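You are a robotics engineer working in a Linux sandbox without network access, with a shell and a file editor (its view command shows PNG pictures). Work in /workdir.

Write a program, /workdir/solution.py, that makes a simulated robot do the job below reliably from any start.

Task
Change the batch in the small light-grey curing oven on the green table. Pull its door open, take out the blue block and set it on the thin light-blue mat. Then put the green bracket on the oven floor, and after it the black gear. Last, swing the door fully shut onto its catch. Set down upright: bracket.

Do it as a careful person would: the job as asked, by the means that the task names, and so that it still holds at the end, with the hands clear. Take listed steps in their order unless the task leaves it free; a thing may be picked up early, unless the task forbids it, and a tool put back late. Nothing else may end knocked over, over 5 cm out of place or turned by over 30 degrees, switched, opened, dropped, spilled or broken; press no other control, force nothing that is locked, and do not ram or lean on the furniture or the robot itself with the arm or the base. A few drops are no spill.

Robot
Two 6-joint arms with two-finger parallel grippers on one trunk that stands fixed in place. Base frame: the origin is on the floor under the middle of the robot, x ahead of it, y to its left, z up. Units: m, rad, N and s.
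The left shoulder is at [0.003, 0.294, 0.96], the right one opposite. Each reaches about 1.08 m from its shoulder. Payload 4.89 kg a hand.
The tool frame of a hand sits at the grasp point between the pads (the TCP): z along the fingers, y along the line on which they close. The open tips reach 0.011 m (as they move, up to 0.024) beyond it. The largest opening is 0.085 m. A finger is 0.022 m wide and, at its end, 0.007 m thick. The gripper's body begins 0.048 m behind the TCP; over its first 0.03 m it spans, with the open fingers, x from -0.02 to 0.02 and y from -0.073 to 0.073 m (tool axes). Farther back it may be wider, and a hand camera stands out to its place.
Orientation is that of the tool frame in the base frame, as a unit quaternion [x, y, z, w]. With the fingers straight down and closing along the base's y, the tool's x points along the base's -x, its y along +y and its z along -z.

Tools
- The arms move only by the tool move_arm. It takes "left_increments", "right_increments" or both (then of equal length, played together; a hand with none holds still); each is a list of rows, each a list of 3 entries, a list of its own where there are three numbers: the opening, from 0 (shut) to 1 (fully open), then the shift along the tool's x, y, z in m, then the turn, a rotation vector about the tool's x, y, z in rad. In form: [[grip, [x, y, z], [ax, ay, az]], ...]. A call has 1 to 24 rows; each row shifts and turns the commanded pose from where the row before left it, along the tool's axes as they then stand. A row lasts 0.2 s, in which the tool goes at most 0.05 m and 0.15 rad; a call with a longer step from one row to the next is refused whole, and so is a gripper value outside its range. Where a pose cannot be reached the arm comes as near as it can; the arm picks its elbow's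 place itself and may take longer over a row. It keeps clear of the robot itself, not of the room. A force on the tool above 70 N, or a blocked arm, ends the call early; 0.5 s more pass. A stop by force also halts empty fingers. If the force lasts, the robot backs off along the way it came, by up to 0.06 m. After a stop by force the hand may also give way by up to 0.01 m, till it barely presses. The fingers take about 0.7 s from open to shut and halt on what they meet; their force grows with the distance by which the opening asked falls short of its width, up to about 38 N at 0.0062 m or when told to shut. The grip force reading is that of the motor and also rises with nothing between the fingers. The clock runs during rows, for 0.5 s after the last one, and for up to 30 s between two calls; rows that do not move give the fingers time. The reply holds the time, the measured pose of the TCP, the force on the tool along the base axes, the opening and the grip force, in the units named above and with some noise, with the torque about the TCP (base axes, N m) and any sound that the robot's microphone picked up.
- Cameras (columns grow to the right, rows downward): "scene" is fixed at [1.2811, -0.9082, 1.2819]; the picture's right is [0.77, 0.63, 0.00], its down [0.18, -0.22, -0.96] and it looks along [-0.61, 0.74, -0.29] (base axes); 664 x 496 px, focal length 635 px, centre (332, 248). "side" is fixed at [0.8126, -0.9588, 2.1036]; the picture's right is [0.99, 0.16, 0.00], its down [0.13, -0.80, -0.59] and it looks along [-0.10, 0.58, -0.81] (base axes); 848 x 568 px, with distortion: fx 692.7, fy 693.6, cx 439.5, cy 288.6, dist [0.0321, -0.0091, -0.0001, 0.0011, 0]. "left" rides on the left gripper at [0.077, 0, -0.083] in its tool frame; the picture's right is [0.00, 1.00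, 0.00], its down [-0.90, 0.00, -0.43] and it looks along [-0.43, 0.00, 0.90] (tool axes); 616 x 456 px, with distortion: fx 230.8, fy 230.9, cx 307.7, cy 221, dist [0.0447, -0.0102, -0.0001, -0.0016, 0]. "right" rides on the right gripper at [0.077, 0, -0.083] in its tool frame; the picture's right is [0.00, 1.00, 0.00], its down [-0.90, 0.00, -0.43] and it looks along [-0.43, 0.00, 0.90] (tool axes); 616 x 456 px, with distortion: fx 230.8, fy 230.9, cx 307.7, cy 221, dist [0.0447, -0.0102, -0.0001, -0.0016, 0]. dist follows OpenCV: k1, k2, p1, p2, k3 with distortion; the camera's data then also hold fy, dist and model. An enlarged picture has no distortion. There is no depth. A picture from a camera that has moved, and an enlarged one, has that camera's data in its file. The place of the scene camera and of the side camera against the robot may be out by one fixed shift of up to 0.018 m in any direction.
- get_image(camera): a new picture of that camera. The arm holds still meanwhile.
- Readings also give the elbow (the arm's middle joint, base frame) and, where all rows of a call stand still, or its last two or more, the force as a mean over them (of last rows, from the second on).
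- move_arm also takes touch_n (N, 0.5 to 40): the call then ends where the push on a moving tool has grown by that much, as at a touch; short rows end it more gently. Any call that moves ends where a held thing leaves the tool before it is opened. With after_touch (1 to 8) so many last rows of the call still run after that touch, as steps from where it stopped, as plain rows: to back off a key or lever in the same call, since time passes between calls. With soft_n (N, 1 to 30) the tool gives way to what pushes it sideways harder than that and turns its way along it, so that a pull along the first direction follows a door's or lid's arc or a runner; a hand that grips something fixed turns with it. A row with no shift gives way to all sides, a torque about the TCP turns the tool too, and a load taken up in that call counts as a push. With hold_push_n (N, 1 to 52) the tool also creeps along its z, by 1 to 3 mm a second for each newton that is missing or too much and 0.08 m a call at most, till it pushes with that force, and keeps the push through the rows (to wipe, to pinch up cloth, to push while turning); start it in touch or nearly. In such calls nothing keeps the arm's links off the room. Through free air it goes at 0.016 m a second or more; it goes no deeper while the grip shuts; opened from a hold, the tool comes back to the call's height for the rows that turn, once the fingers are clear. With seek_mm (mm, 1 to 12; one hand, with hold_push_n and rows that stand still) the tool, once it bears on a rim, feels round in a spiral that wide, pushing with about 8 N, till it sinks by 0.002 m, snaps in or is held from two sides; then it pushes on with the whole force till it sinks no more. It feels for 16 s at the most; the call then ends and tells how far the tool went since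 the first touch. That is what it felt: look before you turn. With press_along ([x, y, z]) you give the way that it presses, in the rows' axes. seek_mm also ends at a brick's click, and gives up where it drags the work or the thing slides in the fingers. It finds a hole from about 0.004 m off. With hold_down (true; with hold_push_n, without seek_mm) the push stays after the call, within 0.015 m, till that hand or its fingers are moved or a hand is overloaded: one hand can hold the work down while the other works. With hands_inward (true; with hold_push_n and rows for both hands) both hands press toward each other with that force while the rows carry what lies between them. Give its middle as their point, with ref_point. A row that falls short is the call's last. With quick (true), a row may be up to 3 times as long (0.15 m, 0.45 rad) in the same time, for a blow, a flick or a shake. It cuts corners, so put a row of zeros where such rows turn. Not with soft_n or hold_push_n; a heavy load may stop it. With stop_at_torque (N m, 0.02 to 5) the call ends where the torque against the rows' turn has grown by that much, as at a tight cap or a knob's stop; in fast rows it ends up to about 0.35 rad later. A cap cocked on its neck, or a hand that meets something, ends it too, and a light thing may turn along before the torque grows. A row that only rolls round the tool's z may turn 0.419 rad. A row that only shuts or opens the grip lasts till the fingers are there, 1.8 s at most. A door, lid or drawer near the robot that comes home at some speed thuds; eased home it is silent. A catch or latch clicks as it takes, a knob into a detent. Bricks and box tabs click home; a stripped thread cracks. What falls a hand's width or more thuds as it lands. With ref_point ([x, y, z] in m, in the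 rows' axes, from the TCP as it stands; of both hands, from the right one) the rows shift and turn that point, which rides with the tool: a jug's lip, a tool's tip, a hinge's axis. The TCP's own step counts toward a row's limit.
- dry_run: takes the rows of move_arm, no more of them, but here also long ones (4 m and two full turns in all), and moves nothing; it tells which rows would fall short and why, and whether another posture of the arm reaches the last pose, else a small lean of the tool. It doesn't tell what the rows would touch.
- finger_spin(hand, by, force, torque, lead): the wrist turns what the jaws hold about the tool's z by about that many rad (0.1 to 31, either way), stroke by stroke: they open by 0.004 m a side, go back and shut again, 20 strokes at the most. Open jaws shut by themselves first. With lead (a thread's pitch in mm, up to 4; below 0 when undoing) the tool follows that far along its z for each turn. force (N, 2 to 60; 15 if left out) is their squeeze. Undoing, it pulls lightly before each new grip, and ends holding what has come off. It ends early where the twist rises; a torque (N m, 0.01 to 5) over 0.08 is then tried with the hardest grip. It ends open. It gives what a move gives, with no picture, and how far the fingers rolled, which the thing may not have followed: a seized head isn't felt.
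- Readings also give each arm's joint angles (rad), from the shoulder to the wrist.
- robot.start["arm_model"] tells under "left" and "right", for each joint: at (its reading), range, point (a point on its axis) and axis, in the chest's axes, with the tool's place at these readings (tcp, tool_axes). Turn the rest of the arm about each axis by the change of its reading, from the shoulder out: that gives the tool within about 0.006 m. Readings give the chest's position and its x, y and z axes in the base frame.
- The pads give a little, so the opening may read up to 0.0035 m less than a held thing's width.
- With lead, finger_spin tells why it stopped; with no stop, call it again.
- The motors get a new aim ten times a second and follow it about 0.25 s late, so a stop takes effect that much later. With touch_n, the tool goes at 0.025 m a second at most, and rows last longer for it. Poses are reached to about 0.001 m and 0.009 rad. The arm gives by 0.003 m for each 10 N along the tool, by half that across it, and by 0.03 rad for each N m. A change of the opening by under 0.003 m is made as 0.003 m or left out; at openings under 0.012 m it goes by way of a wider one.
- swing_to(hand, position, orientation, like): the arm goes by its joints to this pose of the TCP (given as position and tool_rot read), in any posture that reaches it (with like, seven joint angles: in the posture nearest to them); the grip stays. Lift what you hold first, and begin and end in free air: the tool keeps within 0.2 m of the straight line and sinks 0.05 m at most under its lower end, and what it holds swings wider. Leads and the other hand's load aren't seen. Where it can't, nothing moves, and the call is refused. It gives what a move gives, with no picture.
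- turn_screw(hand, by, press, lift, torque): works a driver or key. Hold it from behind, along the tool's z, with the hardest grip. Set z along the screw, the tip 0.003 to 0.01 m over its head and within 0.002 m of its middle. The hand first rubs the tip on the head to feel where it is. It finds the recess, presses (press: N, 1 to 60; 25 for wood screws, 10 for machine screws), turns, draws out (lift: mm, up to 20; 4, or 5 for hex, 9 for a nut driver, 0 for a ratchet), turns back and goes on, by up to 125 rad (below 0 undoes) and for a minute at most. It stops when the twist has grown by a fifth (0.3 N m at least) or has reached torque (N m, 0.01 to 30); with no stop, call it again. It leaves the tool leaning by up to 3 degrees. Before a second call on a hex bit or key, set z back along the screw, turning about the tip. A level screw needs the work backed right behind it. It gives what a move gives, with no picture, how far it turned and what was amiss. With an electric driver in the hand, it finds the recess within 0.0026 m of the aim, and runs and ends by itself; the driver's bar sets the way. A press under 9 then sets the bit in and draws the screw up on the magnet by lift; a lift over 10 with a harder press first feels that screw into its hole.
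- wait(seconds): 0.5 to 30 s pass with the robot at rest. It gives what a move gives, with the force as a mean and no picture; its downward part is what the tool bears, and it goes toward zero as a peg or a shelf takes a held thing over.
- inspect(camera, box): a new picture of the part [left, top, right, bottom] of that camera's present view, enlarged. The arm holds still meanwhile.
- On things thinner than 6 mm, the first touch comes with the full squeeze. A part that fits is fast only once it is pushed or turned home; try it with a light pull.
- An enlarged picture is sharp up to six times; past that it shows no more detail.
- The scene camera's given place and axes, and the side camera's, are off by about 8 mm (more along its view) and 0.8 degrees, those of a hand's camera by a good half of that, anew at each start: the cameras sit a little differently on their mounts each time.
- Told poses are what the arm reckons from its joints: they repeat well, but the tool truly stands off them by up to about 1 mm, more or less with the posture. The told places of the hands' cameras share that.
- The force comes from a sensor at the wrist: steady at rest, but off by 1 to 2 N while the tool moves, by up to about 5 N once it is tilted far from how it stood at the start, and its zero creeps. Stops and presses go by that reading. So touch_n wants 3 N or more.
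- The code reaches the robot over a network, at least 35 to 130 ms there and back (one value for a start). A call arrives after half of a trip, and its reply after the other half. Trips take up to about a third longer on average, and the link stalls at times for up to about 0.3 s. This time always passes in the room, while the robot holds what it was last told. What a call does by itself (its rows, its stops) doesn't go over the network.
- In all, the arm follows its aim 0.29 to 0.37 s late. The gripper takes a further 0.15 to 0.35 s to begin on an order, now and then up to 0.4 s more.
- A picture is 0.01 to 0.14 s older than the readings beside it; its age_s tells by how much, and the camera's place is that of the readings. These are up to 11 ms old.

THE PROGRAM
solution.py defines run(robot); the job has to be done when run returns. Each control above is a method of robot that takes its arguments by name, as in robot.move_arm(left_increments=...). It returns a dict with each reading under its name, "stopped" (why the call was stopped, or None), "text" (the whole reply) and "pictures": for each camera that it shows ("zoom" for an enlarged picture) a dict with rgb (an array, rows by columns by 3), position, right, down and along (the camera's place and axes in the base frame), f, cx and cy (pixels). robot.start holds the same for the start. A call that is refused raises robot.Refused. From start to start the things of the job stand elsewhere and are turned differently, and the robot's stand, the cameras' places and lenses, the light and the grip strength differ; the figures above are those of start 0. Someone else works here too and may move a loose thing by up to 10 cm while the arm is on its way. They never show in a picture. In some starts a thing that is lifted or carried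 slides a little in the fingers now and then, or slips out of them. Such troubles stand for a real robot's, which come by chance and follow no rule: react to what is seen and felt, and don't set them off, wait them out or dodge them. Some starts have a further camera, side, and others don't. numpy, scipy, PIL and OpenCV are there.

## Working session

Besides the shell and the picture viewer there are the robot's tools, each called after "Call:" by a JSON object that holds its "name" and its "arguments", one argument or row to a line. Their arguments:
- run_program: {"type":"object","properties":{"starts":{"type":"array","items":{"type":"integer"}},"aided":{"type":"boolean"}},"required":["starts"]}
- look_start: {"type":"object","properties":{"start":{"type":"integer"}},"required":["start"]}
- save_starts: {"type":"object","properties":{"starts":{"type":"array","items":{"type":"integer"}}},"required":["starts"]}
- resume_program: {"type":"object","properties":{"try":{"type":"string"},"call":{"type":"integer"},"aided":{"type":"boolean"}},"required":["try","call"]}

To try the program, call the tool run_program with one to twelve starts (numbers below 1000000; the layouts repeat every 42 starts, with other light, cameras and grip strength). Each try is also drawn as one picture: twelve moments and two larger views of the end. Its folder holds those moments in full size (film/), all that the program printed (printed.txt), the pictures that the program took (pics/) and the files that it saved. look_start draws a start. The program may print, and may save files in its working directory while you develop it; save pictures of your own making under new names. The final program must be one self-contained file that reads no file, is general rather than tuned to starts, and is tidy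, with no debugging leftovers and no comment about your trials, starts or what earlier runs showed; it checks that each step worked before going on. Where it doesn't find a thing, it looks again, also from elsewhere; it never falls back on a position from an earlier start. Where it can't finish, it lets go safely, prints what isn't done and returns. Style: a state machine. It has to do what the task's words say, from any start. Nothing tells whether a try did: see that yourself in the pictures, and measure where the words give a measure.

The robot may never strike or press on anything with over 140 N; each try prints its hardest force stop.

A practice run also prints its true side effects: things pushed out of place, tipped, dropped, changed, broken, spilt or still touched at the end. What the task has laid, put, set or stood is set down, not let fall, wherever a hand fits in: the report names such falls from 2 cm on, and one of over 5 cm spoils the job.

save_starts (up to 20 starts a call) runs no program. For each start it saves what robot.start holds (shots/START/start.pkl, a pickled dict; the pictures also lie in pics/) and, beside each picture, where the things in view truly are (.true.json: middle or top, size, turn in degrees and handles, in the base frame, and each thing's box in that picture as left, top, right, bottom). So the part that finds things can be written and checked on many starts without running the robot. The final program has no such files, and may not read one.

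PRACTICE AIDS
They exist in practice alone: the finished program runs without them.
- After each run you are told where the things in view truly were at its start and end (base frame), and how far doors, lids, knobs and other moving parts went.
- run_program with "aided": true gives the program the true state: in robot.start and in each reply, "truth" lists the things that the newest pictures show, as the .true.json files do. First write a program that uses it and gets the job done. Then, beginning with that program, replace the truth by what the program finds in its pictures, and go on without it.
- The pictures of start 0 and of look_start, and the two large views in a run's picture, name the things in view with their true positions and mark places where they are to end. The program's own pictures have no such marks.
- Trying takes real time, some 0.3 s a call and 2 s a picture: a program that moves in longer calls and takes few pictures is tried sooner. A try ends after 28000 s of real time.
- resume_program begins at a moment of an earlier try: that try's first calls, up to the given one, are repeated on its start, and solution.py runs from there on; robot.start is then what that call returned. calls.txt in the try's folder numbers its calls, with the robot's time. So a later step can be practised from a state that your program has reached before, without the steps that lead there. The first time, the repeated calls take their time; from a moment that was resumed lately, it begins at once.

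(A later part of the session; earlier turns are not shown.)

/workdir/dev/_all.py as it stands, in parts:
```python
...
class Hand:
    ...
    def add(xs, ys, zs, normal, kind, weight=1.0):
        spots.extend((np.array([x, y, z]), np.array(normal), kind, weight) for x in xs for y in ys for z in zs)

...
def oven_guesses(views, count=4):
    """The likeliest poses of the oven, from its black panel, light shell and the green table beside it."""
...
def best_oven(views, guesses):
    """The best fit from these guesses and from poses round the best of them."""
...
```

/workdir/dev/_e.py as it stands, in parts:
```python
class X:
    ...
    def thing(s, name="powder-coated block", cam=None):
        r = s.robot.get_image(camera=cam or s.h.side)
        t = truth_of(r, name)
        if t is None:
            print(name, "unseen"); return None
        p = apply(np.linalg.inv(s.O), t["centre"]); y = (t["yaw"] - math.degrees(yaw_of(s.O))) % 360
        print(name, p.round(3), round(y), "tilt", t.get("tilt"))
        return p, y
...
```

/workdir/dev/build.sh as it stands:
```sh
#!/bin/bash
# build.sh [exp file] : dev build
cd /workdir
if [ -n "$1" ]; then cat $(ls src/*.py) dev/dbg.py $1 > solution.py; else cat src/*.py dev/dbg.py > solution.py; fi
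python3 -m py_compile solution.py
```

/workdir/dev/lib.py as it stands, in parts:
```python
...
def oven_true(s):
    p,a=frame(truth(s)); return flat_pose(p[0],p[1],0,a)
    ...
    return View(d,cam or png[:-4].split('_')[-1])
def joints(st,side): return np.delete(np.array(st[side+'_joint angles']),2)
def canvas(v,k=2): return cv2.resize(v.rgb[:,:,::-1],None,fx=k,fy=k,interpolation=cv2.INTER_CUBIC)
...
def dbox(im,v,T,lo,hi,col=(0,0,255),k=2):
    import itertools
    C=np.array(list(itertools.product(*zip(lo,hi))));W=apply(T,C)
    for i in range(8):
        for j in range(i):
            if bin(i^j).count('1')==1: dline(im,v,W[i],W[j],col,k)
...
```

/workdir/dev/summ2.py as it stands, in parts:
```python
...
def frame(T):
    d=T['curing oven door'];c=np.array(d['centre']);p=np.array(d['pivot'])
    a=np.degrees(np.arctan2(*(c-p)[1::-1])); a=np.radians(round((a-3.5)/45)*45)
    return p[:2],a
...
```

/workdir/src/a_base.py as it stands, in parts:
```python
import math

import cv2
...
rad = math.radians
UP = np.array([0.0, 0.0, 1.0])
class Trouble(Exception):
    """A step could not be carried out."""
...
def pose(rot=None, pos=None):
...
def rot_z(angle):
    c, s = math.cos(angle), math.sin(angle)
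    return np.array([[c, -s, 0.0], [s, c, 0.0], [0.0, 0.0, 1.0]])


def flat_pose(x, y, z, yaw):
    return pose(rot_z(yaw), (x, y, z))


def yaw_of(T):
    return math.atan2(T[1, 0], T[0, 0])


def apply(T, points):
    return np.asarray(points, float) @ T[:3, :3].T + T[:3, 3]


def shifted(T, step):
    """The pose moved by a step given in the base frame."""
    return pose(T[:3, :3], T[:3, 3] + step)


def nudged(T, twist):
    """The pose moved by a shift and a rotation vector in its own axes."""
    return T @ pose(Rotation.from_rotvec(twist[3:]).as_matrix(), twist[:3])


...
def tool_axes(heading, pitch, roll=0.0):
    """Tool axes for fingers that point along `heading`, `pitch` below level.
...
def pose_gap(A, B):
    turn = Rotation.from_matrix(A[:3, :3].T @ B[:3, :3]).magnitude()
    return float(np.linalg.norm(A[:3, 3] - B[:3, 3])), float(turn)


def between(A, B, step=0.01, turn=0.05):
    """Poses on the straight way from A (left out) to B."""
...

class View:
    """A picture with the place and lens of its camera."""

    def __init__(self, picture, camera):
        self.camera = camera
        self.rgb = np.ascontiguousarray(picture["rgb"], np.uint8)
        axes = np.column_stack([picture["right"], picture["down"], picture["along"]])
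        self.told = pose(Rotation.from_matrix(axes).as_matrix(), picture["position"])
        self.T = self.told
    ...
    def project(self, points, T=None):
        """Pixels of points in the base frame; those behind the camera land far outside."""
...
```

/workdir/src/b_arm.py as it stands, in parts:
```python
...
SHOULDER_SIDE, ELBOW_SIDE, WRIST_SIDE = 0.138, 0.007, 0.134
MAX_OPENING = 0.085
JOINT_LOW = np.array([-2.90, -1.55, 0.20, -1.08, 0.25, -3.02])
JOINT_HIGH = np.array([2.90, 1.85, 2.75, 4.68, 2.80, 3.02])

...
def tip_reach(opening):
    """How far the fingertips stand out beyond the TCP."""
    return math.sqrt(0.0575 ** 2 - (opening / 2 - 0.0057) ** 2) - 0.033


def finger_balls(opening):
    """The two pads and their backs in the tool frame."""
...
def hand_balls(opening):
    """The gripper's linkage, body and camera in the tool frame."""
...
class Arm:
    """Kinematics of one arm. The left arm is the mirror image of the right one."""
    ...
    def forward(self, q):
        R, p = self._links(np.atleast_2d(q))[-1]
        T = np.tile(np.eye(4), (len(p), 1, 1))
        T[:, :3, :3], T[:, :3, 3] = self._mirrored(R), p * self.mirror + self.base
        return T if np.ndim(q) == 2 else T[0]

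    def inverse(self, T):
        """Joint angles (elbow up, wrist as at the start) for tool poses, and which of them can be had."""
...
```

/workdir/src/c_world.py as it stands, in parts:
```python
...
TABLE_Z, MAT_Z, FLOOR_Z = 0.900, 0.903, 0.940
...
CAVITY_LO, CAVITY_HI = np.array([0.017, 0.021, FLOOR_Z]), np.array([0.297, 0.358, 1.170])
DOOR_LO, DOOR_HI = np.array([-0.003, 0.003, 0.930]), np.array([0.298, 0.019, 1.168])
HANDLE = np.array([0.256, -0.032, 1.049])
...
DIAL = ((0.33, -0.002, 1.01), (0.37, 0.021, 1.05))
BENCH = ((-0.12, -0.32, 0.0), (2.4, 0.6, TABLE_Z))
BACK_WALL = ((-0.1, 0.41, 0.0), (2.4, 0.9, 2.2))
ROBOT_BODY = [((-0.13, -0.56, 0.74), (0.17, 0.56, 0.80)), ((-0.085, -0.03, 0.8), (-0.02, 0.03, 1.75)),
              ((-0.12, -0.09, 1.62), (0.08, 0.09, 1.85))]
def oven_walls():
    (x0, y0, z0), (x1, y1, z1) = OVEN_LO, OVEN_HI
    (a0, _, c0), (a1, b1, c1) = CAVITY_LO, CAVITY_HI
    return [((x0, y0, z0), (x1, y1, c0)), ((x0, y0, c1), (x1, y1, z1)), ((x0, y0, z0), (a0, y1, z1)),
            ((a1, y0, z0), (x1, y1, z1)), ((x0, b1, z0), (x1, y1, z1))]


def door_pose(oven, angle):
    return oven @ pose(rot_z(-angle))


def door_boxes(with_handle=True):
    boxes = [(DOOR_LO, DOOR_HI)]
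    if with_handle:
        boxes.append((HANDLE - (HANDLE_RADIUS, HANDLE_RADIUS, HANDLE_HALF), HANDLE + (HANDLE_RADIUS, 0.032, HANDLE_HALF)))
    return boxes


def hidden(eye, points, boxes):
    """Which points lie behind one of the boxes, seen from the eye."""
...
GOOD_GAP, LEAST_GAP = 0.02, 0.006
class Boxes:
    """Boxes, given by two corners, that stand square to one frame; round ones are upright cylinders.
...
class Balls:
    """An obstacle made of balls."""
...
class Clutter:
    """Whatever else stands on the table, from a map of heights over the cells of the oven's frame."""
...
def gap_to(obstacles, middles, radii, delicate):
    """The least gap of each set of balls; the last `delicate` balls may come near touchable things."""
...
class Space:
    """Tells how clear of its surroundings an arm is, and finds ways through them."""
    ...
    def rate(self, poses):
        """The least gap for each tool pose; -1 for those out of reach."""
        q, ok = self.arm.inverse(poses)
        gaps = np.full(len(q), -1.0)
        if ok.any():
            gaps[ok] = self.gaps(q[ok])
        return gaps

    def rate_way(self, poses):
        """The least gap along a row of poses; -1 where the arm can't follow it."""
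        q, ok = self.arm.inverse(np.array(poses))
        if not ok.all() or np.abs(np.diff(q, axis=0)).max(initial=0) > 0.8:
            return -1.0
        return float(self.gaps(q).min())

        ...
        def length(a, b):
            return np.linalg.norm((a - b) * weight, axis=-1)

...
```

View /workdir/dev/m1.png

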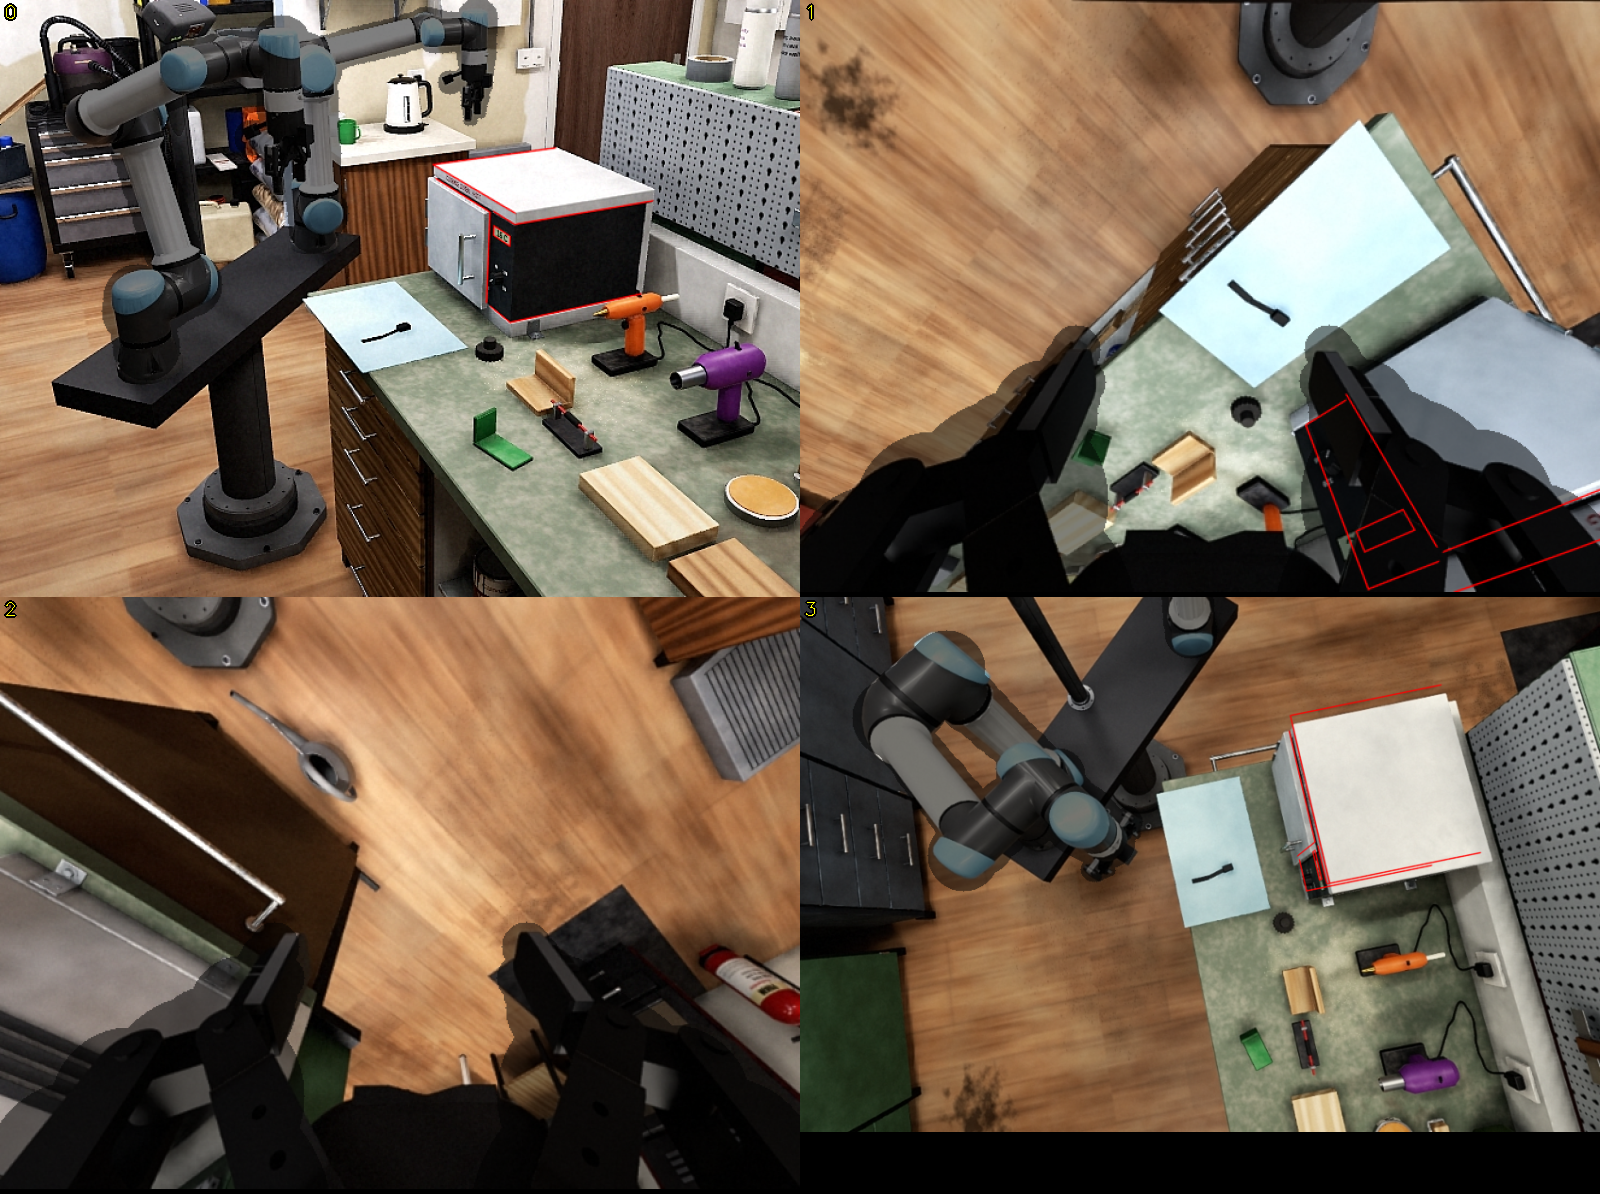

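```bash
cd /workdir && df -h . | tail -1 && python3 - <<'EOF'
s=open('src/c_world.py').read()
s=s.replace("BENCH = ((-0.12, -0.32, 0.0), (2.4, 0.6, TABLE_Z))","BENCH = ((-0.14, -0.36, 0.0), (2.4, 0.6, TABLE_Z + 0.002))")
open('src/c_world.py','w').write(s)
s=open('src/b_arm.py').read()
s=s.replace("MAX_OPENING = 0.085\n","MAX_OPENING = 0.085\nHAND_CAMERA = np.array([0.077, 0.0, -0.083])\n")
open('src/b_arm.py','w').write(s)
s=open('src/a_base.py').read()
s=s.replace("import math\n","import itertools\nimport math\n")
s=s.replace('''def nudged(T, twist):''','''def backed(T, distance):
    """The tool pose drawn back along its fingers."""
    return shifted(T, -distance * T[:3, 2])


def nudged(T, twist):''')
s=s.replace('''class View:''','''def through(corners, step=0.025, turn=0.12):
    """Poses on the straight ways from each corner to the next, the first corner included."""
    return np.vstack([corners[0][None]] + [between(a, b, step, turn) for a, b in zip(corners, corners[1:])])


class View:''')
open('src/a_base.py','w').write(s)
EOF
cat > src/d_motion.py <<'EOF'
# ---------------------------------------------------------------------------
# Moving a hand
# ---------------------------------------------------------------------------

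class Hand:
    """One arm with its gripper; turns poses into the rows of move_arm."""

    def __init__(self, robot, side):
        self.robot, self.side = robot, side
        self.arm = Arm(side, robot.start)
        self.reading = robot.start
        self.aim = self.measured()
        self.opening = MAX_OPENING
        self.heard_click = False

    def read(self, name):
        return np.array(self.reading[f"{self.side}_{name}"], float)

    def measured(self):
        return pose(Rotation.from_quat(self.read("tool_rot")).as_matrix(), self.read("position"))

    def joints(self):
        return np.delete(self.read("joint angles"), 2)

    def width(self):
        return float(self.read("grip_width"))

    def force(self):
        return self.read("ft_force")

    def balls(self, padding):
        tool = np.vstack([hand_balls(self.width()), finger_balls(self.width())])
        parts = self.arm.balls(self.joints(), tool)
        return np.vstack([middles[0] for middles, _ in parts]), np.concatenate([radii for _, radii in parts]) + padding

    def feel(self, poses, **options):
        """Goes through the poses, one a row. Returns why it was stopped, or None."""
        grip = float(np.clip(self.opening / MAX_OPENING, 0, 1))
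        for first in range(0, len(poses), 24):
            rows, before = [], self.aim
            for T in poses[first:first + 24]:
                step = np.linalg.inv(before) @ T
                rows.append([grip, step[:3, 3].tolist(), Rotation.from_matrix(step[:3, :3]).as_rotvec().tolist()])
                before = T
            self.reading = self.robot.move_arm(**{f"{self.side}_increments": rows}, **options)
            self.aim = before
            self.heard_click |= "click" in self.reading["text"]
            debug_move(self, len(rows), options)  # DBG
            why = self.reading["stopped"] or next((name for name in self.reading if "out of reach" in name), None)
            if why or "hold_push_n" in options:
                self.aim = self.measured()
            if why:
                return why
        return None

    def follow(self, poses, **options):
        why = self.feel(poses, **options)
        if why:
            raise Trouble(why)

    def line(self, *corners, step=0.03, **options):
        self.follow(through([self.aim, *corners], step)[1:], **options)

    def travel(self, way):
        """Follows the corners of a way through joint space."""
        fine = np.vstack([np.linspace(a, b, 2 + int(np.abs(b - a).max() / 0.01))[1:] for a, b in zip(way, way[1:])])
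        path = self.arm.forward(fine)
        turns = Rotation.from_matrix(path[:-1, :3, :3].transpose(0, 2, 1) @ path[1:, :3, :3]).magnitude()
        shifts = np.linalg.norm(np.diff(path[:, :3, 3], axis=0), axis=1)
        cost = np.max([turns / 0.135, shifts / 0.045, np.abs(np.diff(fine, axis=0)).max(1, initial=0) / 0.2], 0)
        progress = np.append(0, np.cumsum(cost))
        marks = np.linspace(0, progress[-1], math.ceil(progress[-1]) + 1)[1:]
        q = np.column_stack([np.interp(marks, progress, column) for column in fine.T])
        self.follow(through([self.aim, *self.arm.forward(np.vstack([q[:-1], way[-1:]]))], 0.049, 0.145)[1:])

    def grip(self, opening):
        if opening != self.opening:
            self.opening = opening
            self.follow([self.aim])

    def rest(self):
        self.reading = self.robot.wait(seconds=0.5)


EOF
cat > src/f_things.py <<'EOF'
# ---------------------------------------------------------------------------
# The loose things. Each has its origin under its middle and x along its length.
# ---------------------------------------------------------------------------

Grasp = collections.namedtuple("Grasp", "hold opening width cost")


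def tip_pose(point, heading, pitch, roll=0.0, opening=0.0):
    """The tool pose at which the lowest edge of the fingertips lies at `point`."""
    level = tool_axes(heading, pitch)
    return pose(level @ rot_z(roll), point + level @ (0.011, 0, -tip_reach(opening)))


def grasps(edge, headings, pitches, opening, width, cost=0.0, sets_back=(0.0,)):
    """Grasps with the fingertips' lowest edge at `edge`, or set back from it."""
    return [Grasp(tip_pose(edge - rot_z(rad(heading)) @ (back, 0, 0), rad(heading), rad(pitch), roll, width),
                  opening, width, cost + 0.06 * abs(back))
            for heading in headings for pitch in pitches for roll in (0, np.pi) for back in sets_back]


class Thing:
    """A thing made of boxes or, if round, of upright cylinders."""

    def __init__(self, name, boxes, grasp_list, is_round=False):
        self.name, self.boxes, self.grasps, self.is_round = name, np.array(boxes), grasp_list, is_round
        self.T = None
        ring = np.array([(math.cos(a), math.sin(a)) for a in np.arange(16) * np.pi / 8])
        self.parts = [np.array([(*(hi[0] * xy), z) for xy in ring for z in (lo[2], hi[2])] if is_round
                               else list(itertools.product(*zip(lo, hi)))) for lo, hi in self.boxes]
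        self.corners = np.vstack(self.parts)
        self.skin = self.corners if is_round else np.unique(np.vstack(
            [np.linspace(a, b, 5) for part in self.parts for a in part for b in part if (a != b).sum() == 1]), axis=0)

    def obstacle(self, T=None, touchable=False):
        return Boxes(self.T if T is None else T, self.boxes, touchable, self.is_round)


def make_things():
    pitches = (33, 39, 45, 52, 60, 72)
    block = Thing("block", [((-0.045, -0.025, 0), (0.045, 0.025, 0.025))], [
        grasp for skew in (0, -8, 8) for grasp in grasps(
            np.array([0.004, 0, 0.004]), (skew,), (24, 28) + pitches, 0.078, 0.05, 0.0003 * abs(skew), (0, 0.014, 0.028))
        + grasps(np.array([-0.004, 0, 0.004]), (180 + skew,), (24, 28) + pitches, 0.078, 0.05, 0.0003 * abs(skew), (0, 0.014, 0.028))])
    bracket = Thing("bracket", [((-0.05, -0.025, 0), (0.05, 0.025, 0.006)), ((-0.05, -0.025, 0), (-0.044, 0.025, 0.06))],
                    grasps(np.array([-0.047, 0, 0.019]), (90, 270), pitches, 0.04, 0.006, 0.0, (-0.005,))
                    + grasps(np.array([-0.046, 0, 0.014]), (0,), pitches, 0.078, 0.05, 0.005))
    gear = Thing("gear", [((-0.03, -0.03, 0), (0.03, 0.03, 0.02)), ((-0.0125, -0.0125, 0), (0.0125, 0.0125, 0.04))],
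                 grasps(np.array([0, 0, 0.024]), range(0, 360, 15), pitches, 0.052, 0.025, 0.0, (-0.002,)), is_round=True)
    return block, bracket, gear


class Room:
    """What the robot knows of its surroundings."""

    def __init__(self, oven):
        self.oven, self.door = oven, 0.0
        self.block, self.bracket, self.gear = self.things = make_things()
        cells = Clutter.cells()
        self.clutter = Clutter(oven, np.where(cells[..., 1] > 0, 0.25, 0.1) * (cells[..., 0] > 0.3))
        self.mat = None

    def local(self, T):
        return np.linalg.inv(self.oven) @ T

    def in_oven(self, T):
        x, y, z = self.local(T)[:3, 3]
        return bool(CAVITY_LO[0] < x < CAVITY_HI[0] and 0 < y < CAVITY_HI[1] and FLOOR_Z - 0.005 < z < CAVITY_HI[2])

    def fixtures(self):
        return [Boxes(self.oven, oven_walls()[1:] + [DIAL, BACK_WALL]), Boxes(self.oven, [oven_walls()[0], BENCH], True),
                Boxes(np.eye(4), ROBOT_BODY), self.clutter]

    def obstacles(self, without=None):
        return (self.fixtures() + [Boxes(door_pose(self.oven, self.door), door_boxes())]
                + [thing.obstacle() for thing in self.things if thing.T is not None and thing is not without])


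EOF
sed -i 's/^import itertools/import collections\nimport itertools/' src/a_base.py
cat > src/h_plans.py <<'EOF'
# ---------------------------------------------------------------------------
# Choosing how to move
# ---------------------------------------------------------------------------

Move = collections.namedtuple("Move", "score grasp way_in carry way_out")
Swing = collections.namedtuple("Swing", "score holds angles")
HANDLE_OPENING = 0.05


def best_of(options, rate):
    """The best rated option and its rating."""
    ratings = [rate(option) for option in options]
    return options[int(np.argmax(ratings))], max(ratings)


class Planner:
    """Tries ways of doing each step on the model of the room and picks one that keeps well clear."""

    def __init__(self, room, hand, other):
        self.room, self.hand, self.other, self.arm = room, hand, other, hand.arm

    def space(self, opening, without=None, extra=()):
        return Space(self.arm, self.room.obstacles(without) + [Balls(*self.other.balls(0.03)), *extra], opening)

    def route(self, goal, margin=0.03):
        """A way through joint space from the present aim to a posture."""
        start = self.arm.inverse(self.hand.aim)[0][0]
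        start += 2 * np.pi * np.round((self.hand.joints() - start) / (2 * np.pi))
        space = self.space(self.hand.opening)
        for gap in (margin, 0.5 * margin):
            way = space.route(start, goal, gap)
            if way is not None:
                return way
        raise Trouble("there is no free way for the arm")

    def parking(self):
        """A posture of this arm, near the present one, that leaves the oven and the table to the other arm."""
        ends = apply(self.room.oven, [(-0.2, -0.25, 1.2), (0.0, 0.0, 1.2), (0.4, 0.0, 1.2), (0.8, -0.2, 1.2)])
        lanes = np.vstack([np.linspace(self.other.arm.base + 0.3 * UP, end, 8) for end in ends])
        busy = [Balls(lanes, np.zeros(len(lanes)))]
        q = np.array([(turn, lean, bend, lean + bend, np.pi / 2, 0.0)
                      for turn in np.arange(-0.9, 0.7, 0.15) for lean, bend in ((-0.3, 1.4), (-0.55, 1.55))])
        apart = Space(self.arm, busy, MAX_OPENING)
        links = self.arm.balls(q, apart.tool)[1:]
        room_left = np.min([gap_to(busy, middles, radii, 1) for middles, radii in links], 0)
        score = np.minimum(room_left, 0.3) - 0.03 * np.abs(q - self.hand.joints())[:, :3].sum(1)
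        return q[np.argmax(score - (self.space(MAX_OPENING).gaps(q) < 0.04))]

    def viewpoint(self, eye, target, gap):
        """A posture with the hand's camera near `eye` and turned to `target` (both in the oven's frame), or None."""
        room, poses, costs = self.room, [], []
        tilt = Rotation.from_rotvec((0, rad(8), 0)).as_matrix()
        for shift in itertools.product((0, -0.05, 0.05, -0.1, 0.1), (0, -0.05, 0.05, 0.1), (0, 0.04)):
            at = np.add(eye, shift)
            if self.shielded(at, np.add(target, 0.01 * UP)):
                continue
            x, y, z = target - at
            for spin in np.radians(np.arange(0, 360, 30)):
                R = tool_axes(math.atan2(y, x), math.atan2(-z, math.hypot(x, y)), spin) @ tilt
                poses.append(room.oven @ pose(R, at - R @ HAND_CAMERA))
                costs.append(6 * np.linalg.norm(shift) - 0.5 * abs(R[0, 1]))
        if not poses:
            return None
        q, _ = self.arm.inverse(np.array(poses))
        gaps = self.space(self.hand.opening).rate(np.array(poses))
        costs = np.array(costs) + 0.12 * np.abs(q - self.hand.joints()).sum(1) - 10 * np.minimum(gaps, gap + 0.02)
        return q[np.argmin(np.where(gaps >= gap, costs, np.inf))] if gaps.max() >= gap else None

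    def shielded(self, eye, points):
        """Whether the oven or its door hides points from the eye; all in the oven's frame."""
        turn = rot_z(-self.room.door)
        return hidden(eye, points, np.array(oven_walls())) | hidden(eye @ turn, points @ turn, [(DOOR_LO, DOOR_HI)])

    def swing(self, start, ends):
        """How to hold the handle while the door goes from one angle to the first of `ends` that suits."""
        room, best = self.room, None
        standing = room.fixtures() + [thing.obstacle() for thing in room.things if thing.T is not None] + [Balls(*self.other.balls(0.03))]
        styles = np.radians(list(itertools.product(range(-30, 31, 10), range(-40, 51, 10), (45, 35, 22), (180, 0))))
        costs = 0.004 * np.abs(styles[:, 0]) + 0.002 * np.abs(styles[:, 1] - styles[:, 0])

        def hold(style, angle):
            heading = np.pi / 2 + style[0] + (style[1] - style[0]) * angle / rad(100)
            return backed(door_pose(room.oven, angle) @ pose(tool_axes(heading, *style[2:]), HANDLE), 0.008)

        for end in ends:
            scores, last = np.full(len(styles), GOOD_GAP + 0.01), None
            for angle, back in [(start, 0.07), *((a, 0.0) for a in np.linspace(start, end, 8)), (end, 0.07)]:
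                poses = np.array([backed(hold(style, angle), back) for style in styles])
                door = Boxes(door_pose(room.oven, angle), door_boxes(False), True)
                q, _ = self.arm.inverse(poses)
                scores = np.minimum(scores, Space(self.arm, standing + [door], HANDLE_OPENING).rate(poses))
                if last is not None:
                    scores[np.abs(q - last).max(1) > 1.2] = -1
                last = q
            k = int(np.argmax(scores - costs))
            if best is None or scores[k] > best.score + 0.004:
                slow = np.radians(np.arange(0.5, 5, 0.5))
                angles = np.concatenate([[min(start, end)], min(start, end) + slow[slow < abs(end - start)],
                                         np.arange(min(start, end) + rad(5), max(start, end) - rad(1), rad(4)), [max(start, end)]])
                angles = angles if end > start else angles[::-1]
                best = Swing(scores[k], np.array([hold(styles[k], angle) for angle in angles]), angles)
            if best.score >= GOOD_GAP:
                break
        if best.score < LEAST_GAP:
            raise Trouble("the arm can't follow the door's handle")
        return best

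    def ways_off(self, T, rises):
        """Ways from a tool pose at a thing out into free air, each as its corners."""
        if not self.room.in_oven(T):
            return [[T, backed(T, 0.1)], [T, backed(T, 0.03), shifted(backed(T, 0.03), 0.07 * UP)], [T, shifted(T, 0.09 * UP)]]
        outward = -self.room.oven[:3, 1]
        behind = -T[:3, 2] * (1, 1, 0)
        behind /= np.linalg.norm(behind)
        depth = self.room.local(T)[1, 3] + 0.08
        ways = []
        for rise, mix in itertools.product(rises, (0.0, 0.5, 1.0)):
            direction = mix * outward + (1 - mix) * behind
            if direction @ outward > 0.5:
                clear = shifted(T, rise * (UP + behind))
                ways.append([T, clear, shifted(clear, (depth - rise) * direction / (direction @ outward))])
        return ways or [[T, backed(T, 0.15)]]

    def carries(self, start, goal):
        """Ways for a thing from one resting pose to another, low ones first, each as its corners."""
        room = self.room

        def leaving(T):
            lifted = shifted(T, 0.014 * UP)
            if not room.in_oven(T):
                return [[T, lifted]]
            depth = room.local(T)[1, 3] + 0.05
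            return [[T, lifted, shifted(lifted, depth * room.oven[:3, :3] @ (drift, -1, 0))] for drift in (0, 0.3, -0.3)]

        for rise, first, last in itertools.product((0, 0.04, 0.09), leaving(start), leaving(goal)):
            level = max(first[-1][2, 3], last[-1][2, 3]) + rise
            over = [shifted(T, (level - T[2, 3]) * UP) for T in (first[-1], last[-1])]
            corners = first + over + last[::-1]
            yield [T for T, after in zip(corners, corners[1:] + [None]) if after is None or max(pose_gap(T, after)) > 1e-4]

    def load_gaps(self, thing, poses):
        points = thing.skin @ poses[:, :3, :3].transpose(0, 2, 1) + poses[:, None, :3, 3]
        return gap_to(self.room.obstacles(thing), points, 0.0, len(thing.skin))

    def move(self, thing, start, goals, goal_costs, enough=GOOD_GAP - 0.003):
        """The best way to take the thing at `start` and set it down at one of the goals, or None."""
        goal_scores = np.minimum(self.load_gaps(thing, shifted_all(goals, 0.01 * UP)), GOOD_GAP) - goal_costs
        goals, goal_costs, goal_scores = (a[goal_scores > LEAST_GAP] for a in (goals, goal_costs, goal_scores))
        picks = np.array([start @ grasp.hold for grasp in thing.grasps])
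        scores = np.zeros(len(picks))
        for opening in {grasp.opening for grasp in thing.grasps}:
            these = [grasp.opening == opening for grasp in thing.grasps]
            scores[these] = self.space(opening, thing, [thing.obstacle(start, True)]).rate(picks[these])
        costs = np.array([grasp.cost for grasp in thing.grasps])
        best, bar = None, 0.0
        for k in np.argsort(costs - np.minimum(scores, GOOD_GAP + 0.1 * (scores - GOOD_GAP))):
            if scores[k] < LEAST_GAP or min(scores[k], GOOD_GAP) - costs[k] <= bar:
                continue
            move = self.move_by(thing, thing.grasps[k], start, goals, goal_scores, goal_costs, bar)
            if move:
                best, bar = move, move.score
                if bar >= enough:
                    break
        return best

    def move_by(self, thing, grasp, start, goals, goal_scores, goal_costs, bar):
        """The best move with this grasp, if it scores above `bar`."""
        bar += grasp.cost
        pick, places = start @ grasp.hold, goals @ grasp.hold
        around = self.space(grasp.opening, thing, [thing.obstacle(start, True)])
        way_in, gap_in = best_of(self.ways_off(pick, (0.012, 0.03)), lambda way: around.rate_way(through(way)))
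        if gap_in < max(bar, LEAST_GAP):
            return None
        q, reachable = self.arm.inverse(places)
        turn = np.abs(q - self.arm.inverse(pick)[0])[:, [0, 4, 5]]
        inward = places[:, :3, 2] @ self.room.oven[:3, 1] > 0.5 * np.hypot(places[:, 0, 2], places[:, 1, 2])
        usable = np.flatnonzero(reachable & (turn[:, 2] < 3.0) & (goal_scores > bar) & (inward | (goals[:, 2, 3] < FLOOR_Z - 0.005)))
        if not len(usable):
            return None
        gaps = self.space(grasp.opening, thing).gaps(q[usable])
        scores = np.minimum(np.minimum(gaps, GOOD_GAP) - goal_costs[usable], goal_scores[usable])
        order = np.argsort(0.0004 * turn[usable].sum(1) - scores - 0.03 * np.minimum(gaps, 0.04))
        holding, best = self.space(grasp.width, thing), None
        for j in [j for j in order if gaps[j] >= LEAST_GAP][:6]:
            goal, cost = goals[usable[j]], goal_costs[usable[j]]
            if min(scores[j], gap_in - cost) <= bar:
                continue
            around = self.space(grasp.opening, thing, [thing.obstacle(goal, True)])
            way_out, gap_out = best_of(self.ways_off(goal @ grasp.hold, (0.012, 0.03)), lambda way: around.rate_way(through(way)))
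            limit = min(gap_in, gap_out, scores[j] + cost)
            for corners in self.carries(start, goal):
                if limit < LEAST_GAP or limit - cost <= bar + 0.001 * (best is not None):
                    break
                gap = min(limit, holding.rate_way(through(corners, 0.03, 0.2) @ grasp.hold),
                          self.load_gaps(thing, through(corners[1:-1], 0.02, 0.2)).min())
                if gap >= LEAST_GAP and gap - cost > bar + 0.001 * (best is not None):
                    bar = gap - cost
                    best = Move(bar - grasp.cost, grasp, way_in[::-1], corners, way_out)
        return best


EOF
python3 - <<'EOF'
s=open('/workdir/src/a_base.py').read()
s=s.replace('''    """The pose moved by a step given in the base frame."""
    return pose(T[:3, :3], T[:3, 3] + step)''','''    """The pose, or each of the poses, moved by a step given in the base frame."""
    T = np.array(T)
    T[..., :3, 3] += step
    return T''')
open('/workdir/src/a_base.py','w').write(s)
s=open('/workdir/src/h_plans.py').read()
s=s.replace("shifted_all","shifted")
open('/workdir/src/h_plans.py','w').write(s)
EOF
cat > dev/dbg.py <<'EOF'
import time as _time, pickle as _pickle
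_LOG = []
_OUT = open("moves.txt", "w") if __name__ != "_all" else None


def note(*a):
    print(*a)
    if _OUT:
        print(*a, file=_OUT, flush=True)


def debug_move(hand, n, options):
    r = hand.reading
    g = pose_gap(hand.aim, hand.measured())
    snd = [l[:110] for l in r["text"].split("\n") if not l.startswith(("left_", "right_", "chest", "clock", "left joints", "right joints", "stopped", "stops so"))]
    print(f"  [{hand.robot._n}] t={r['clock']:.1f} {hand.side[0]} n={n} {list(options) or ''} off={g[0]*1000:.1f}mm/{g[1]:.3f} F={hand.force().round(1)} w={hand.width():.4f} gf={hand.read('grasp_force')} {(r['stopped'] or '')[:110]} {snd or ''}", file=_OUT, flush=True)


def truth_of(reply, name):
    for t in reply.get("truth", []):
        if t["name"] == name:
            return t


def true_oven(start):
    d = truth_of(start, "curing oven door")
    c, p = np.array(d["centre"]), np.array(d["pivot"])
    a = math.degrees(math.atan2(c[1] - p[1], c[0] - p[0])) + d["now"]
    return flat_pose(p[0], p[1], 0, rad(round((a - 3.5) / 45) * 45))


def debug_view(view, reply, tag):
    d = dict(view.__dict__)
    d["rgb"] = cv2.imencode(".png", view.rgb)[1].tobytes()
    with open("views.pkl", "ab") as f:
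        _pickle.dump((tag, d, reply.get("truth", [])), f)


def debug_oven(robot, oven, what):
    if "truth" in robot.start:
        D = np.linalg.inv(true_oven(robot.start)) @ oven
        note(what, "oven error", ((apply(D, (0.2, 0.02, 0))[:2] - (0.2, 0.02)) * 1000).round(1), round(math.degrees(yaw_of(D)), 2))
EOF
cat > dev/exp4.py <<'EOF'
SURVEY = [((0.12, -0.30, 1.30), (0.27, -0.02, 1.02)), ((0.20, -0.20, 1.36), (0.18, -0.17, 0.9)), ((0.45, -0.38, 1.28), (0.42, -0.05, 0.95)),
          ((0.72, -0.22, 1.28), (0.45, -0.05, 0.95)), ((0.55, 0.02, 1.36), (0.58, -0.10, 0.9))]


def run(robot):
    hands = [Hand(robot, s) for s in ("left", "right")]
    def view_of(reply, key, camera, tag):
        v = View(reply["pictures"][key], camera)
        v.in_front = [h.balls(0.003) for h in hands]
        debug_view(v, reply, tag)
        return v
    V = [view_of(robot.start, c, c, "start") for c in robot.start["pictures"]]
    oven, mounts, n = best_oven(V, oven_guesses(V))
    debug_oven(robot, oven, "first")
    room = Room(oven)
    h, o = sorted(hands, key=lambda h: np.linalg.norm(h.arm.base - apply(oven, (0.16, -0.65, 0.96))))
    P, Q = Planner(room, h, o), Planner(room, o, h)
    o.travel(Q.route(Q.parking(), 0.05))
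    def look(eye, target, gap, tag):
        q = P.viewpoint(np.array(eye), np.array(target), gap)
        if q is None:
            note("no view", eye); return []
        h.travel(P.route(q, gap)); h.rest()
        return [view_of(robot.get_image(camera=h.side), h.side, h.side, tag)]
    S = sum((look(e, t, 0.045, "survey") for e, t in SURVEY), [])
    fixed = [view_of(robot.get_image(camera=c), c, c, "fixed") for c in ("scene", "side") if c in robot.start["pictures"]]
    oven, mounts, n = best_oven(S, [oven])
    debug_oven(robot, oven, "survey")
    note(int(n), mounts[h.side].round(4))
    room.oven = oven
    cells = Clutter.cells()
    room.clutter = Clutter(oven, np.where(cells[..., 1] > 0.05, 0.25, 0.07) * (cells[..., 0] > 0.36))
    sw = P.swing(0.0, np.radians([100, 92]))
    note("swing", round(sw.score, 3))
    h.travel(P.route(h.arm.inverse(backed(sw.holds[0], 0.07))[0][0]))
    h.grip(HANDLE_OPENING); h.line(sw.holds[0], step=0.02); h.grip(0)
    for part in (sw.holds[1:4], sw.holds[4:7], sw.holds[7:11], sw.holds[11:]):
        h.follow(part)
    room.door = sw.angles[-1]
    h.grip(HANDLE_OPENING); h.line(backed(h.aim, 0.07)); h.grip(0.0)
    def zoom(v, tag):
        px = v.project(apply(oven, list(itertools.product((0.02, 0.3), (0.02, 0.35), (0.94, 0.97)))))
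        box = np.clip([px.min(0) - 8, px.max(0) + 8], 0, v.size).astype(int).ravel().tolist()
        try:
            view_of(robot.inspect(camera=v.camera, box=box), "zoom", v.camera, tag)
        except robot.Refused as e:
            note(e)
    for v in fixed:
        zoom(v, "open fixed")
    for eye in ((0.16, -0.22, 1.14), (0.22, -0.08, 1.10)):
        for v in look(eye, (0.16, 0.17, 0.94), 0.02, "inside"):
            zoom(v, "inside zoom")
    sw = P.swing(room.door, [0.0])
    h.travel(P.route(h.arm.inverse(backed(sw.holds[0], 0.07))[0][0]))
    h.grip(HANDLE_OPENING); h.line(sw.holds[0], step=0.02); h.grip(0)
    for part in (sw.holds[1:-10], sw.holds[-10:-5], sw.holds[-5:-3], sw.holds[-3:-1], sw.holds[-1:]):
        h.follow(part)
    h.feel(between(h.aim, shifted(h.aim, 0.005 * oven[:3, 1]), 0.001), touch_n=15)
    h.grip(HANDLE_OPENING); h.line(backed(h.aim, 0.07))
    room.door = 0
    r = robot.get_image(camera="scene")
    note("click", h.heard_click, truth_of(r, "curing oven door")["now"])
EOF
dev/build.sh dev/exp4.py
cat > dev/fake.py <<'EOF'
from lib import *
class Refused(Exception): pass
def setup(s,clutter=True):
    st=start(s);O=oven_true(s)
    class R: pass
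    r=R();r.start=st
    hands=[Hand(r,k) for k in('left','right')]
    room=Room(O)
    h,o=sorted(hands,key=lambda h:np.linalg.norm(h.arm.base-apply(O,(0.16,-0.65,0.96))))
    return room,h,o
def put(h,q):
    h.reading=dict(h.reading);h.reading[h.side+'_joint angles']=np.insert(q,2,0);h.aim=h.arm.forward(q)
EOF
cat > dev/t9.py <<'EOF'
from fake import *
import time
exec(open('exp4.py').read().split('def run')[0])
for s in range(42):
    room,h,o=setup(s);P,Q=Planner(room,h,o),Planner(room,o,h);t=time.time()
    q=Q.parking();Q.route(q,.05);put(o,q);out=f'{s} {h.side[0]} park {q[:2].round(2)}'
    def look(e,tg,gap):
        q=P.viewpoint(np.array(e),np.array(tg),gap)
        if q is None: return ' none'
        w=P.route(q,gap);put(h,q);return ' %d/%.0f'%(len(w),100*np.linalg.norm(apply(room.local(h.aim),HAND_CAMERA)-e))
    for e,tg in SURVEY: out+=look(e,tg,.045)
    cells=Clutter.cells();room.clutter=Clutter(room.oven,np.where(cells[...,1]>0.05,0.25,0.07)*(cells[...,0]>0.36))
    sw=P.swing(0,np.radians([100,92]));out+=f' swing {sw.score:.3f} {np.degrees(sw.angles[-1]):.0f}'
    P.route(h.arm.inverse(backed(sw.holds[0],.07))[0][0]);room.door=sw.angles[-1];put(h,h.arm.inverse(backed(sw.holds[-1],.07))[0][0]);h.opening=0
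    for e in ((0.16,-0.22,1.14),(0.22,-0.08,1.10)): out+=look(e,(0.16,0.17,0.94),.02)
    print(out,round(time.time()-t,1))
EOF
cd dev && python3 t9.py
```

```text
/dev/vda        252G  2.1G   80G   3% /
0 r park [-0.15 -0.3 ] 2/0 2/0 2/0 2/5 none swing 0.030 100 13/0 2/4 1.1
1 r park [-0.45 -0.3 ] 2/0 2/0 2/0 2/11 none swing 0.030 100 9/0 2/4 0.9
2 r park [-0.15 -0.55] 2/0 2/0 2/0 2/5 2/7 swing 0.030 100 10/0 2/4 1.4
3 l park [ 0.6  -0.55] 2/0 2/0 2/0 2/10 none swing 0.030 100 14/0 2/0 0.8
4 r park [-0.15 -0.3 ] 2/0 2/0 2/0 2/5 2/11 swing 0.030 100 13/0 2/4 1.4
5 r park [-0.45 -0.3 ] 2/0 2/0 2/0 2/11 none swing 0.030 100 9/0 2/4 0.9
6 r park [-0.3 -0.3] 2/0 2/0 2/0 2/7 none swing 0.030 100 11/0 2/4 1.0
7 r park [ 0.6 -0.3] 6/0 2/0 2/0 2/0 2/0 swing 0.030 100 9/0 2/0 1.3
8 r park [-0.45 -0.3 ] 2/0 2/0 2/0 2/11 none swing 0.030 100 9/0 2/4 0.9
9 r park [-0.15 -0.3 ] 2/0 2/0 2/0 2/5 2/11 swing 0.030 100 13/0 2/4 1.4
10 r park [-0.45 -0.3 ] 2/0 2/0 2/0 2/11 none swing 0.030 100 9/0 2/4 0.9
11 r park [-0.3  -0.55] 2/0 2/0 2/0 2/7 2/11 swing 0.030 100 11/0 2/4 1.0
12 r park [ 0.6 -0.3] 2/0 2/0 2/0 2/0 2/5 swing 0.030 100 12/0 2/4 1.4
13 r park [-0.3 -0.3] 2/0 2/0 2/0 2/7 none swing 0.030 100 14/0 2/4 1.2
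14 l park [ 0.6 -0.3] 2/0 2/0 2/0 11/0 2/5 swing 0.030 100 10/0 2/0 1.3
15 r park [-0.3 -0.3] 2/0 2/0 2/0 2/7 none swing 0.030 100 14/0 2/4 1.1
16 l park [ 0.6 -0.3] 2/7 2/0 2/0 2/0 2/0 swing 0.030 100 10/0 2/5 1.0
17 r park [-0.15 -0.3 ] 2/0 2/0 2/0 2/7 2/11 swing 0.030 100 11/0 2/4 1.0
18 r park [-0.15 -0.3 ] 2/0 2/0 2/0 2/5 none swing 0.030 100 13/0 2/4 1.1
19 r park [-0.15 -0.3 ] 2/0 2/0 2/0 2/5 2/11 swing 0.030 100 13/0 2/4 1.3
20 r park [-0.15 -0.3 ] 2/0 2/0 2/0 2/5 2/11 swing 0.030 100 13/0 2/4 1.3
21 l park [ 0.6  -0.55] 2/0 2/0 2/0 2/11 none swing 0.030 100 10/0 2/0 0.9
22 r park [-0.3 -0.3] 2/0 2/0 2/0 2/7 none swing 0.030 100 14/0 2/4 1.1
23 r park [-0.3 -0.3] 2/0 2/0 2/0 2/7 none swing 0.030 100 11/0 2/4 1.0
24 r park [-0.15 -0.3 ] 2/0 2/0 2/0 2/5 2/11 swing 0.030 100 11/0 2/0 1.1
25 r park [-0.45 -0.3 ] 2/0 2/0 2/0 2/11 none swing 0.030 100 11/0 2/4 0.9
26 l park [ 0.6  -0.55] 2/0 2/0 2/0 2/11 none swing 0.030 100 10/0 2/0 1.0
27 r park [-0.15 -0.3 ] 2/0 2/0 2/0 2/5 2/11 swing 0.030 100 13/0 2/4 1.3
28 l park [ 0.6  -0.55] 2/0 2/0 2/0 2/5 none swing 0.030 100 11/0 2/5 0.8
29 r park [-0.45 -0.3 ] 2/0 2/0 2/0 2/11 none swing 0.030 100 11/0 2/4 0.9
30 r park [-0.45 -0.3 ] 2/0 2/0 2/0 2/11 none swing 0.030 100 11/0 2/4 0.9
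31 r park [-0.15 -0.3 ] 2/0 2/0 2/0 2/5 2/11 swing 0.030 100 13/0 2/4 1.3
32 l park [ 0.6  -0.55] 2/0 2/0 2/0 2/0 none swing 0.030 100 8/0 2/5 1.0
33 r park [-0.15 -0.3 ] 2/0 2/0 2/0 2/5 2/11 swing 0.030 100 13/0 2/4 1.3
34 r park [ 0.6  -0.55] 2/0 2/0 2/0 2/0 2/0 swing 0.030 100 9/0 2/5 1.0
35 l park [ 0.6  -0.55] 2/0 2/0 2/0 2/10 none swing 0.030 100 14/0 2/0 0.8
36 l park [ 0.6 -0.3] 2/0 2/0 2/0 8/0 2/7 swing 0.030 100 10/0 2/4 1.4
37 r park [-0.3 -0.3] 2/0 2/0 2/0 2/11 none swing 0.030 100 13/0 2/4 0.9
38 l park [ 0.45 -0.55] 2/0 2/0 2/0 2/10 none swing 0.030 100 14/0 2/0 0.7
39 l park [ 0.6 -0.3] 2/0 2/0 2/0 2/0 2/0 swing 0.030 100 11/0 2/5 1.0
40 r park [-0.45 -0.3 ] 2/0 2/0 2/0 2/11 none swing 0.030 100 9/0 2/4 0.8
41 r park [-0.3 -0.3] 2/0 2/0 2/0 2/7 none swing 0.030 100 11/0 2/4 0.9
```

```bash
cd /workdir && sed -i 's/((0.55, 0.02, 1.36), (0.58, -0.10, 0.9))/((0.52, -0.06, 1.26), (0.54, 0.0, 0.9))/' dev/exp4.py && dev/build.sh dev/exp4.py && cd dev && python3 t9.py | grep -c none
```

```text
0
```

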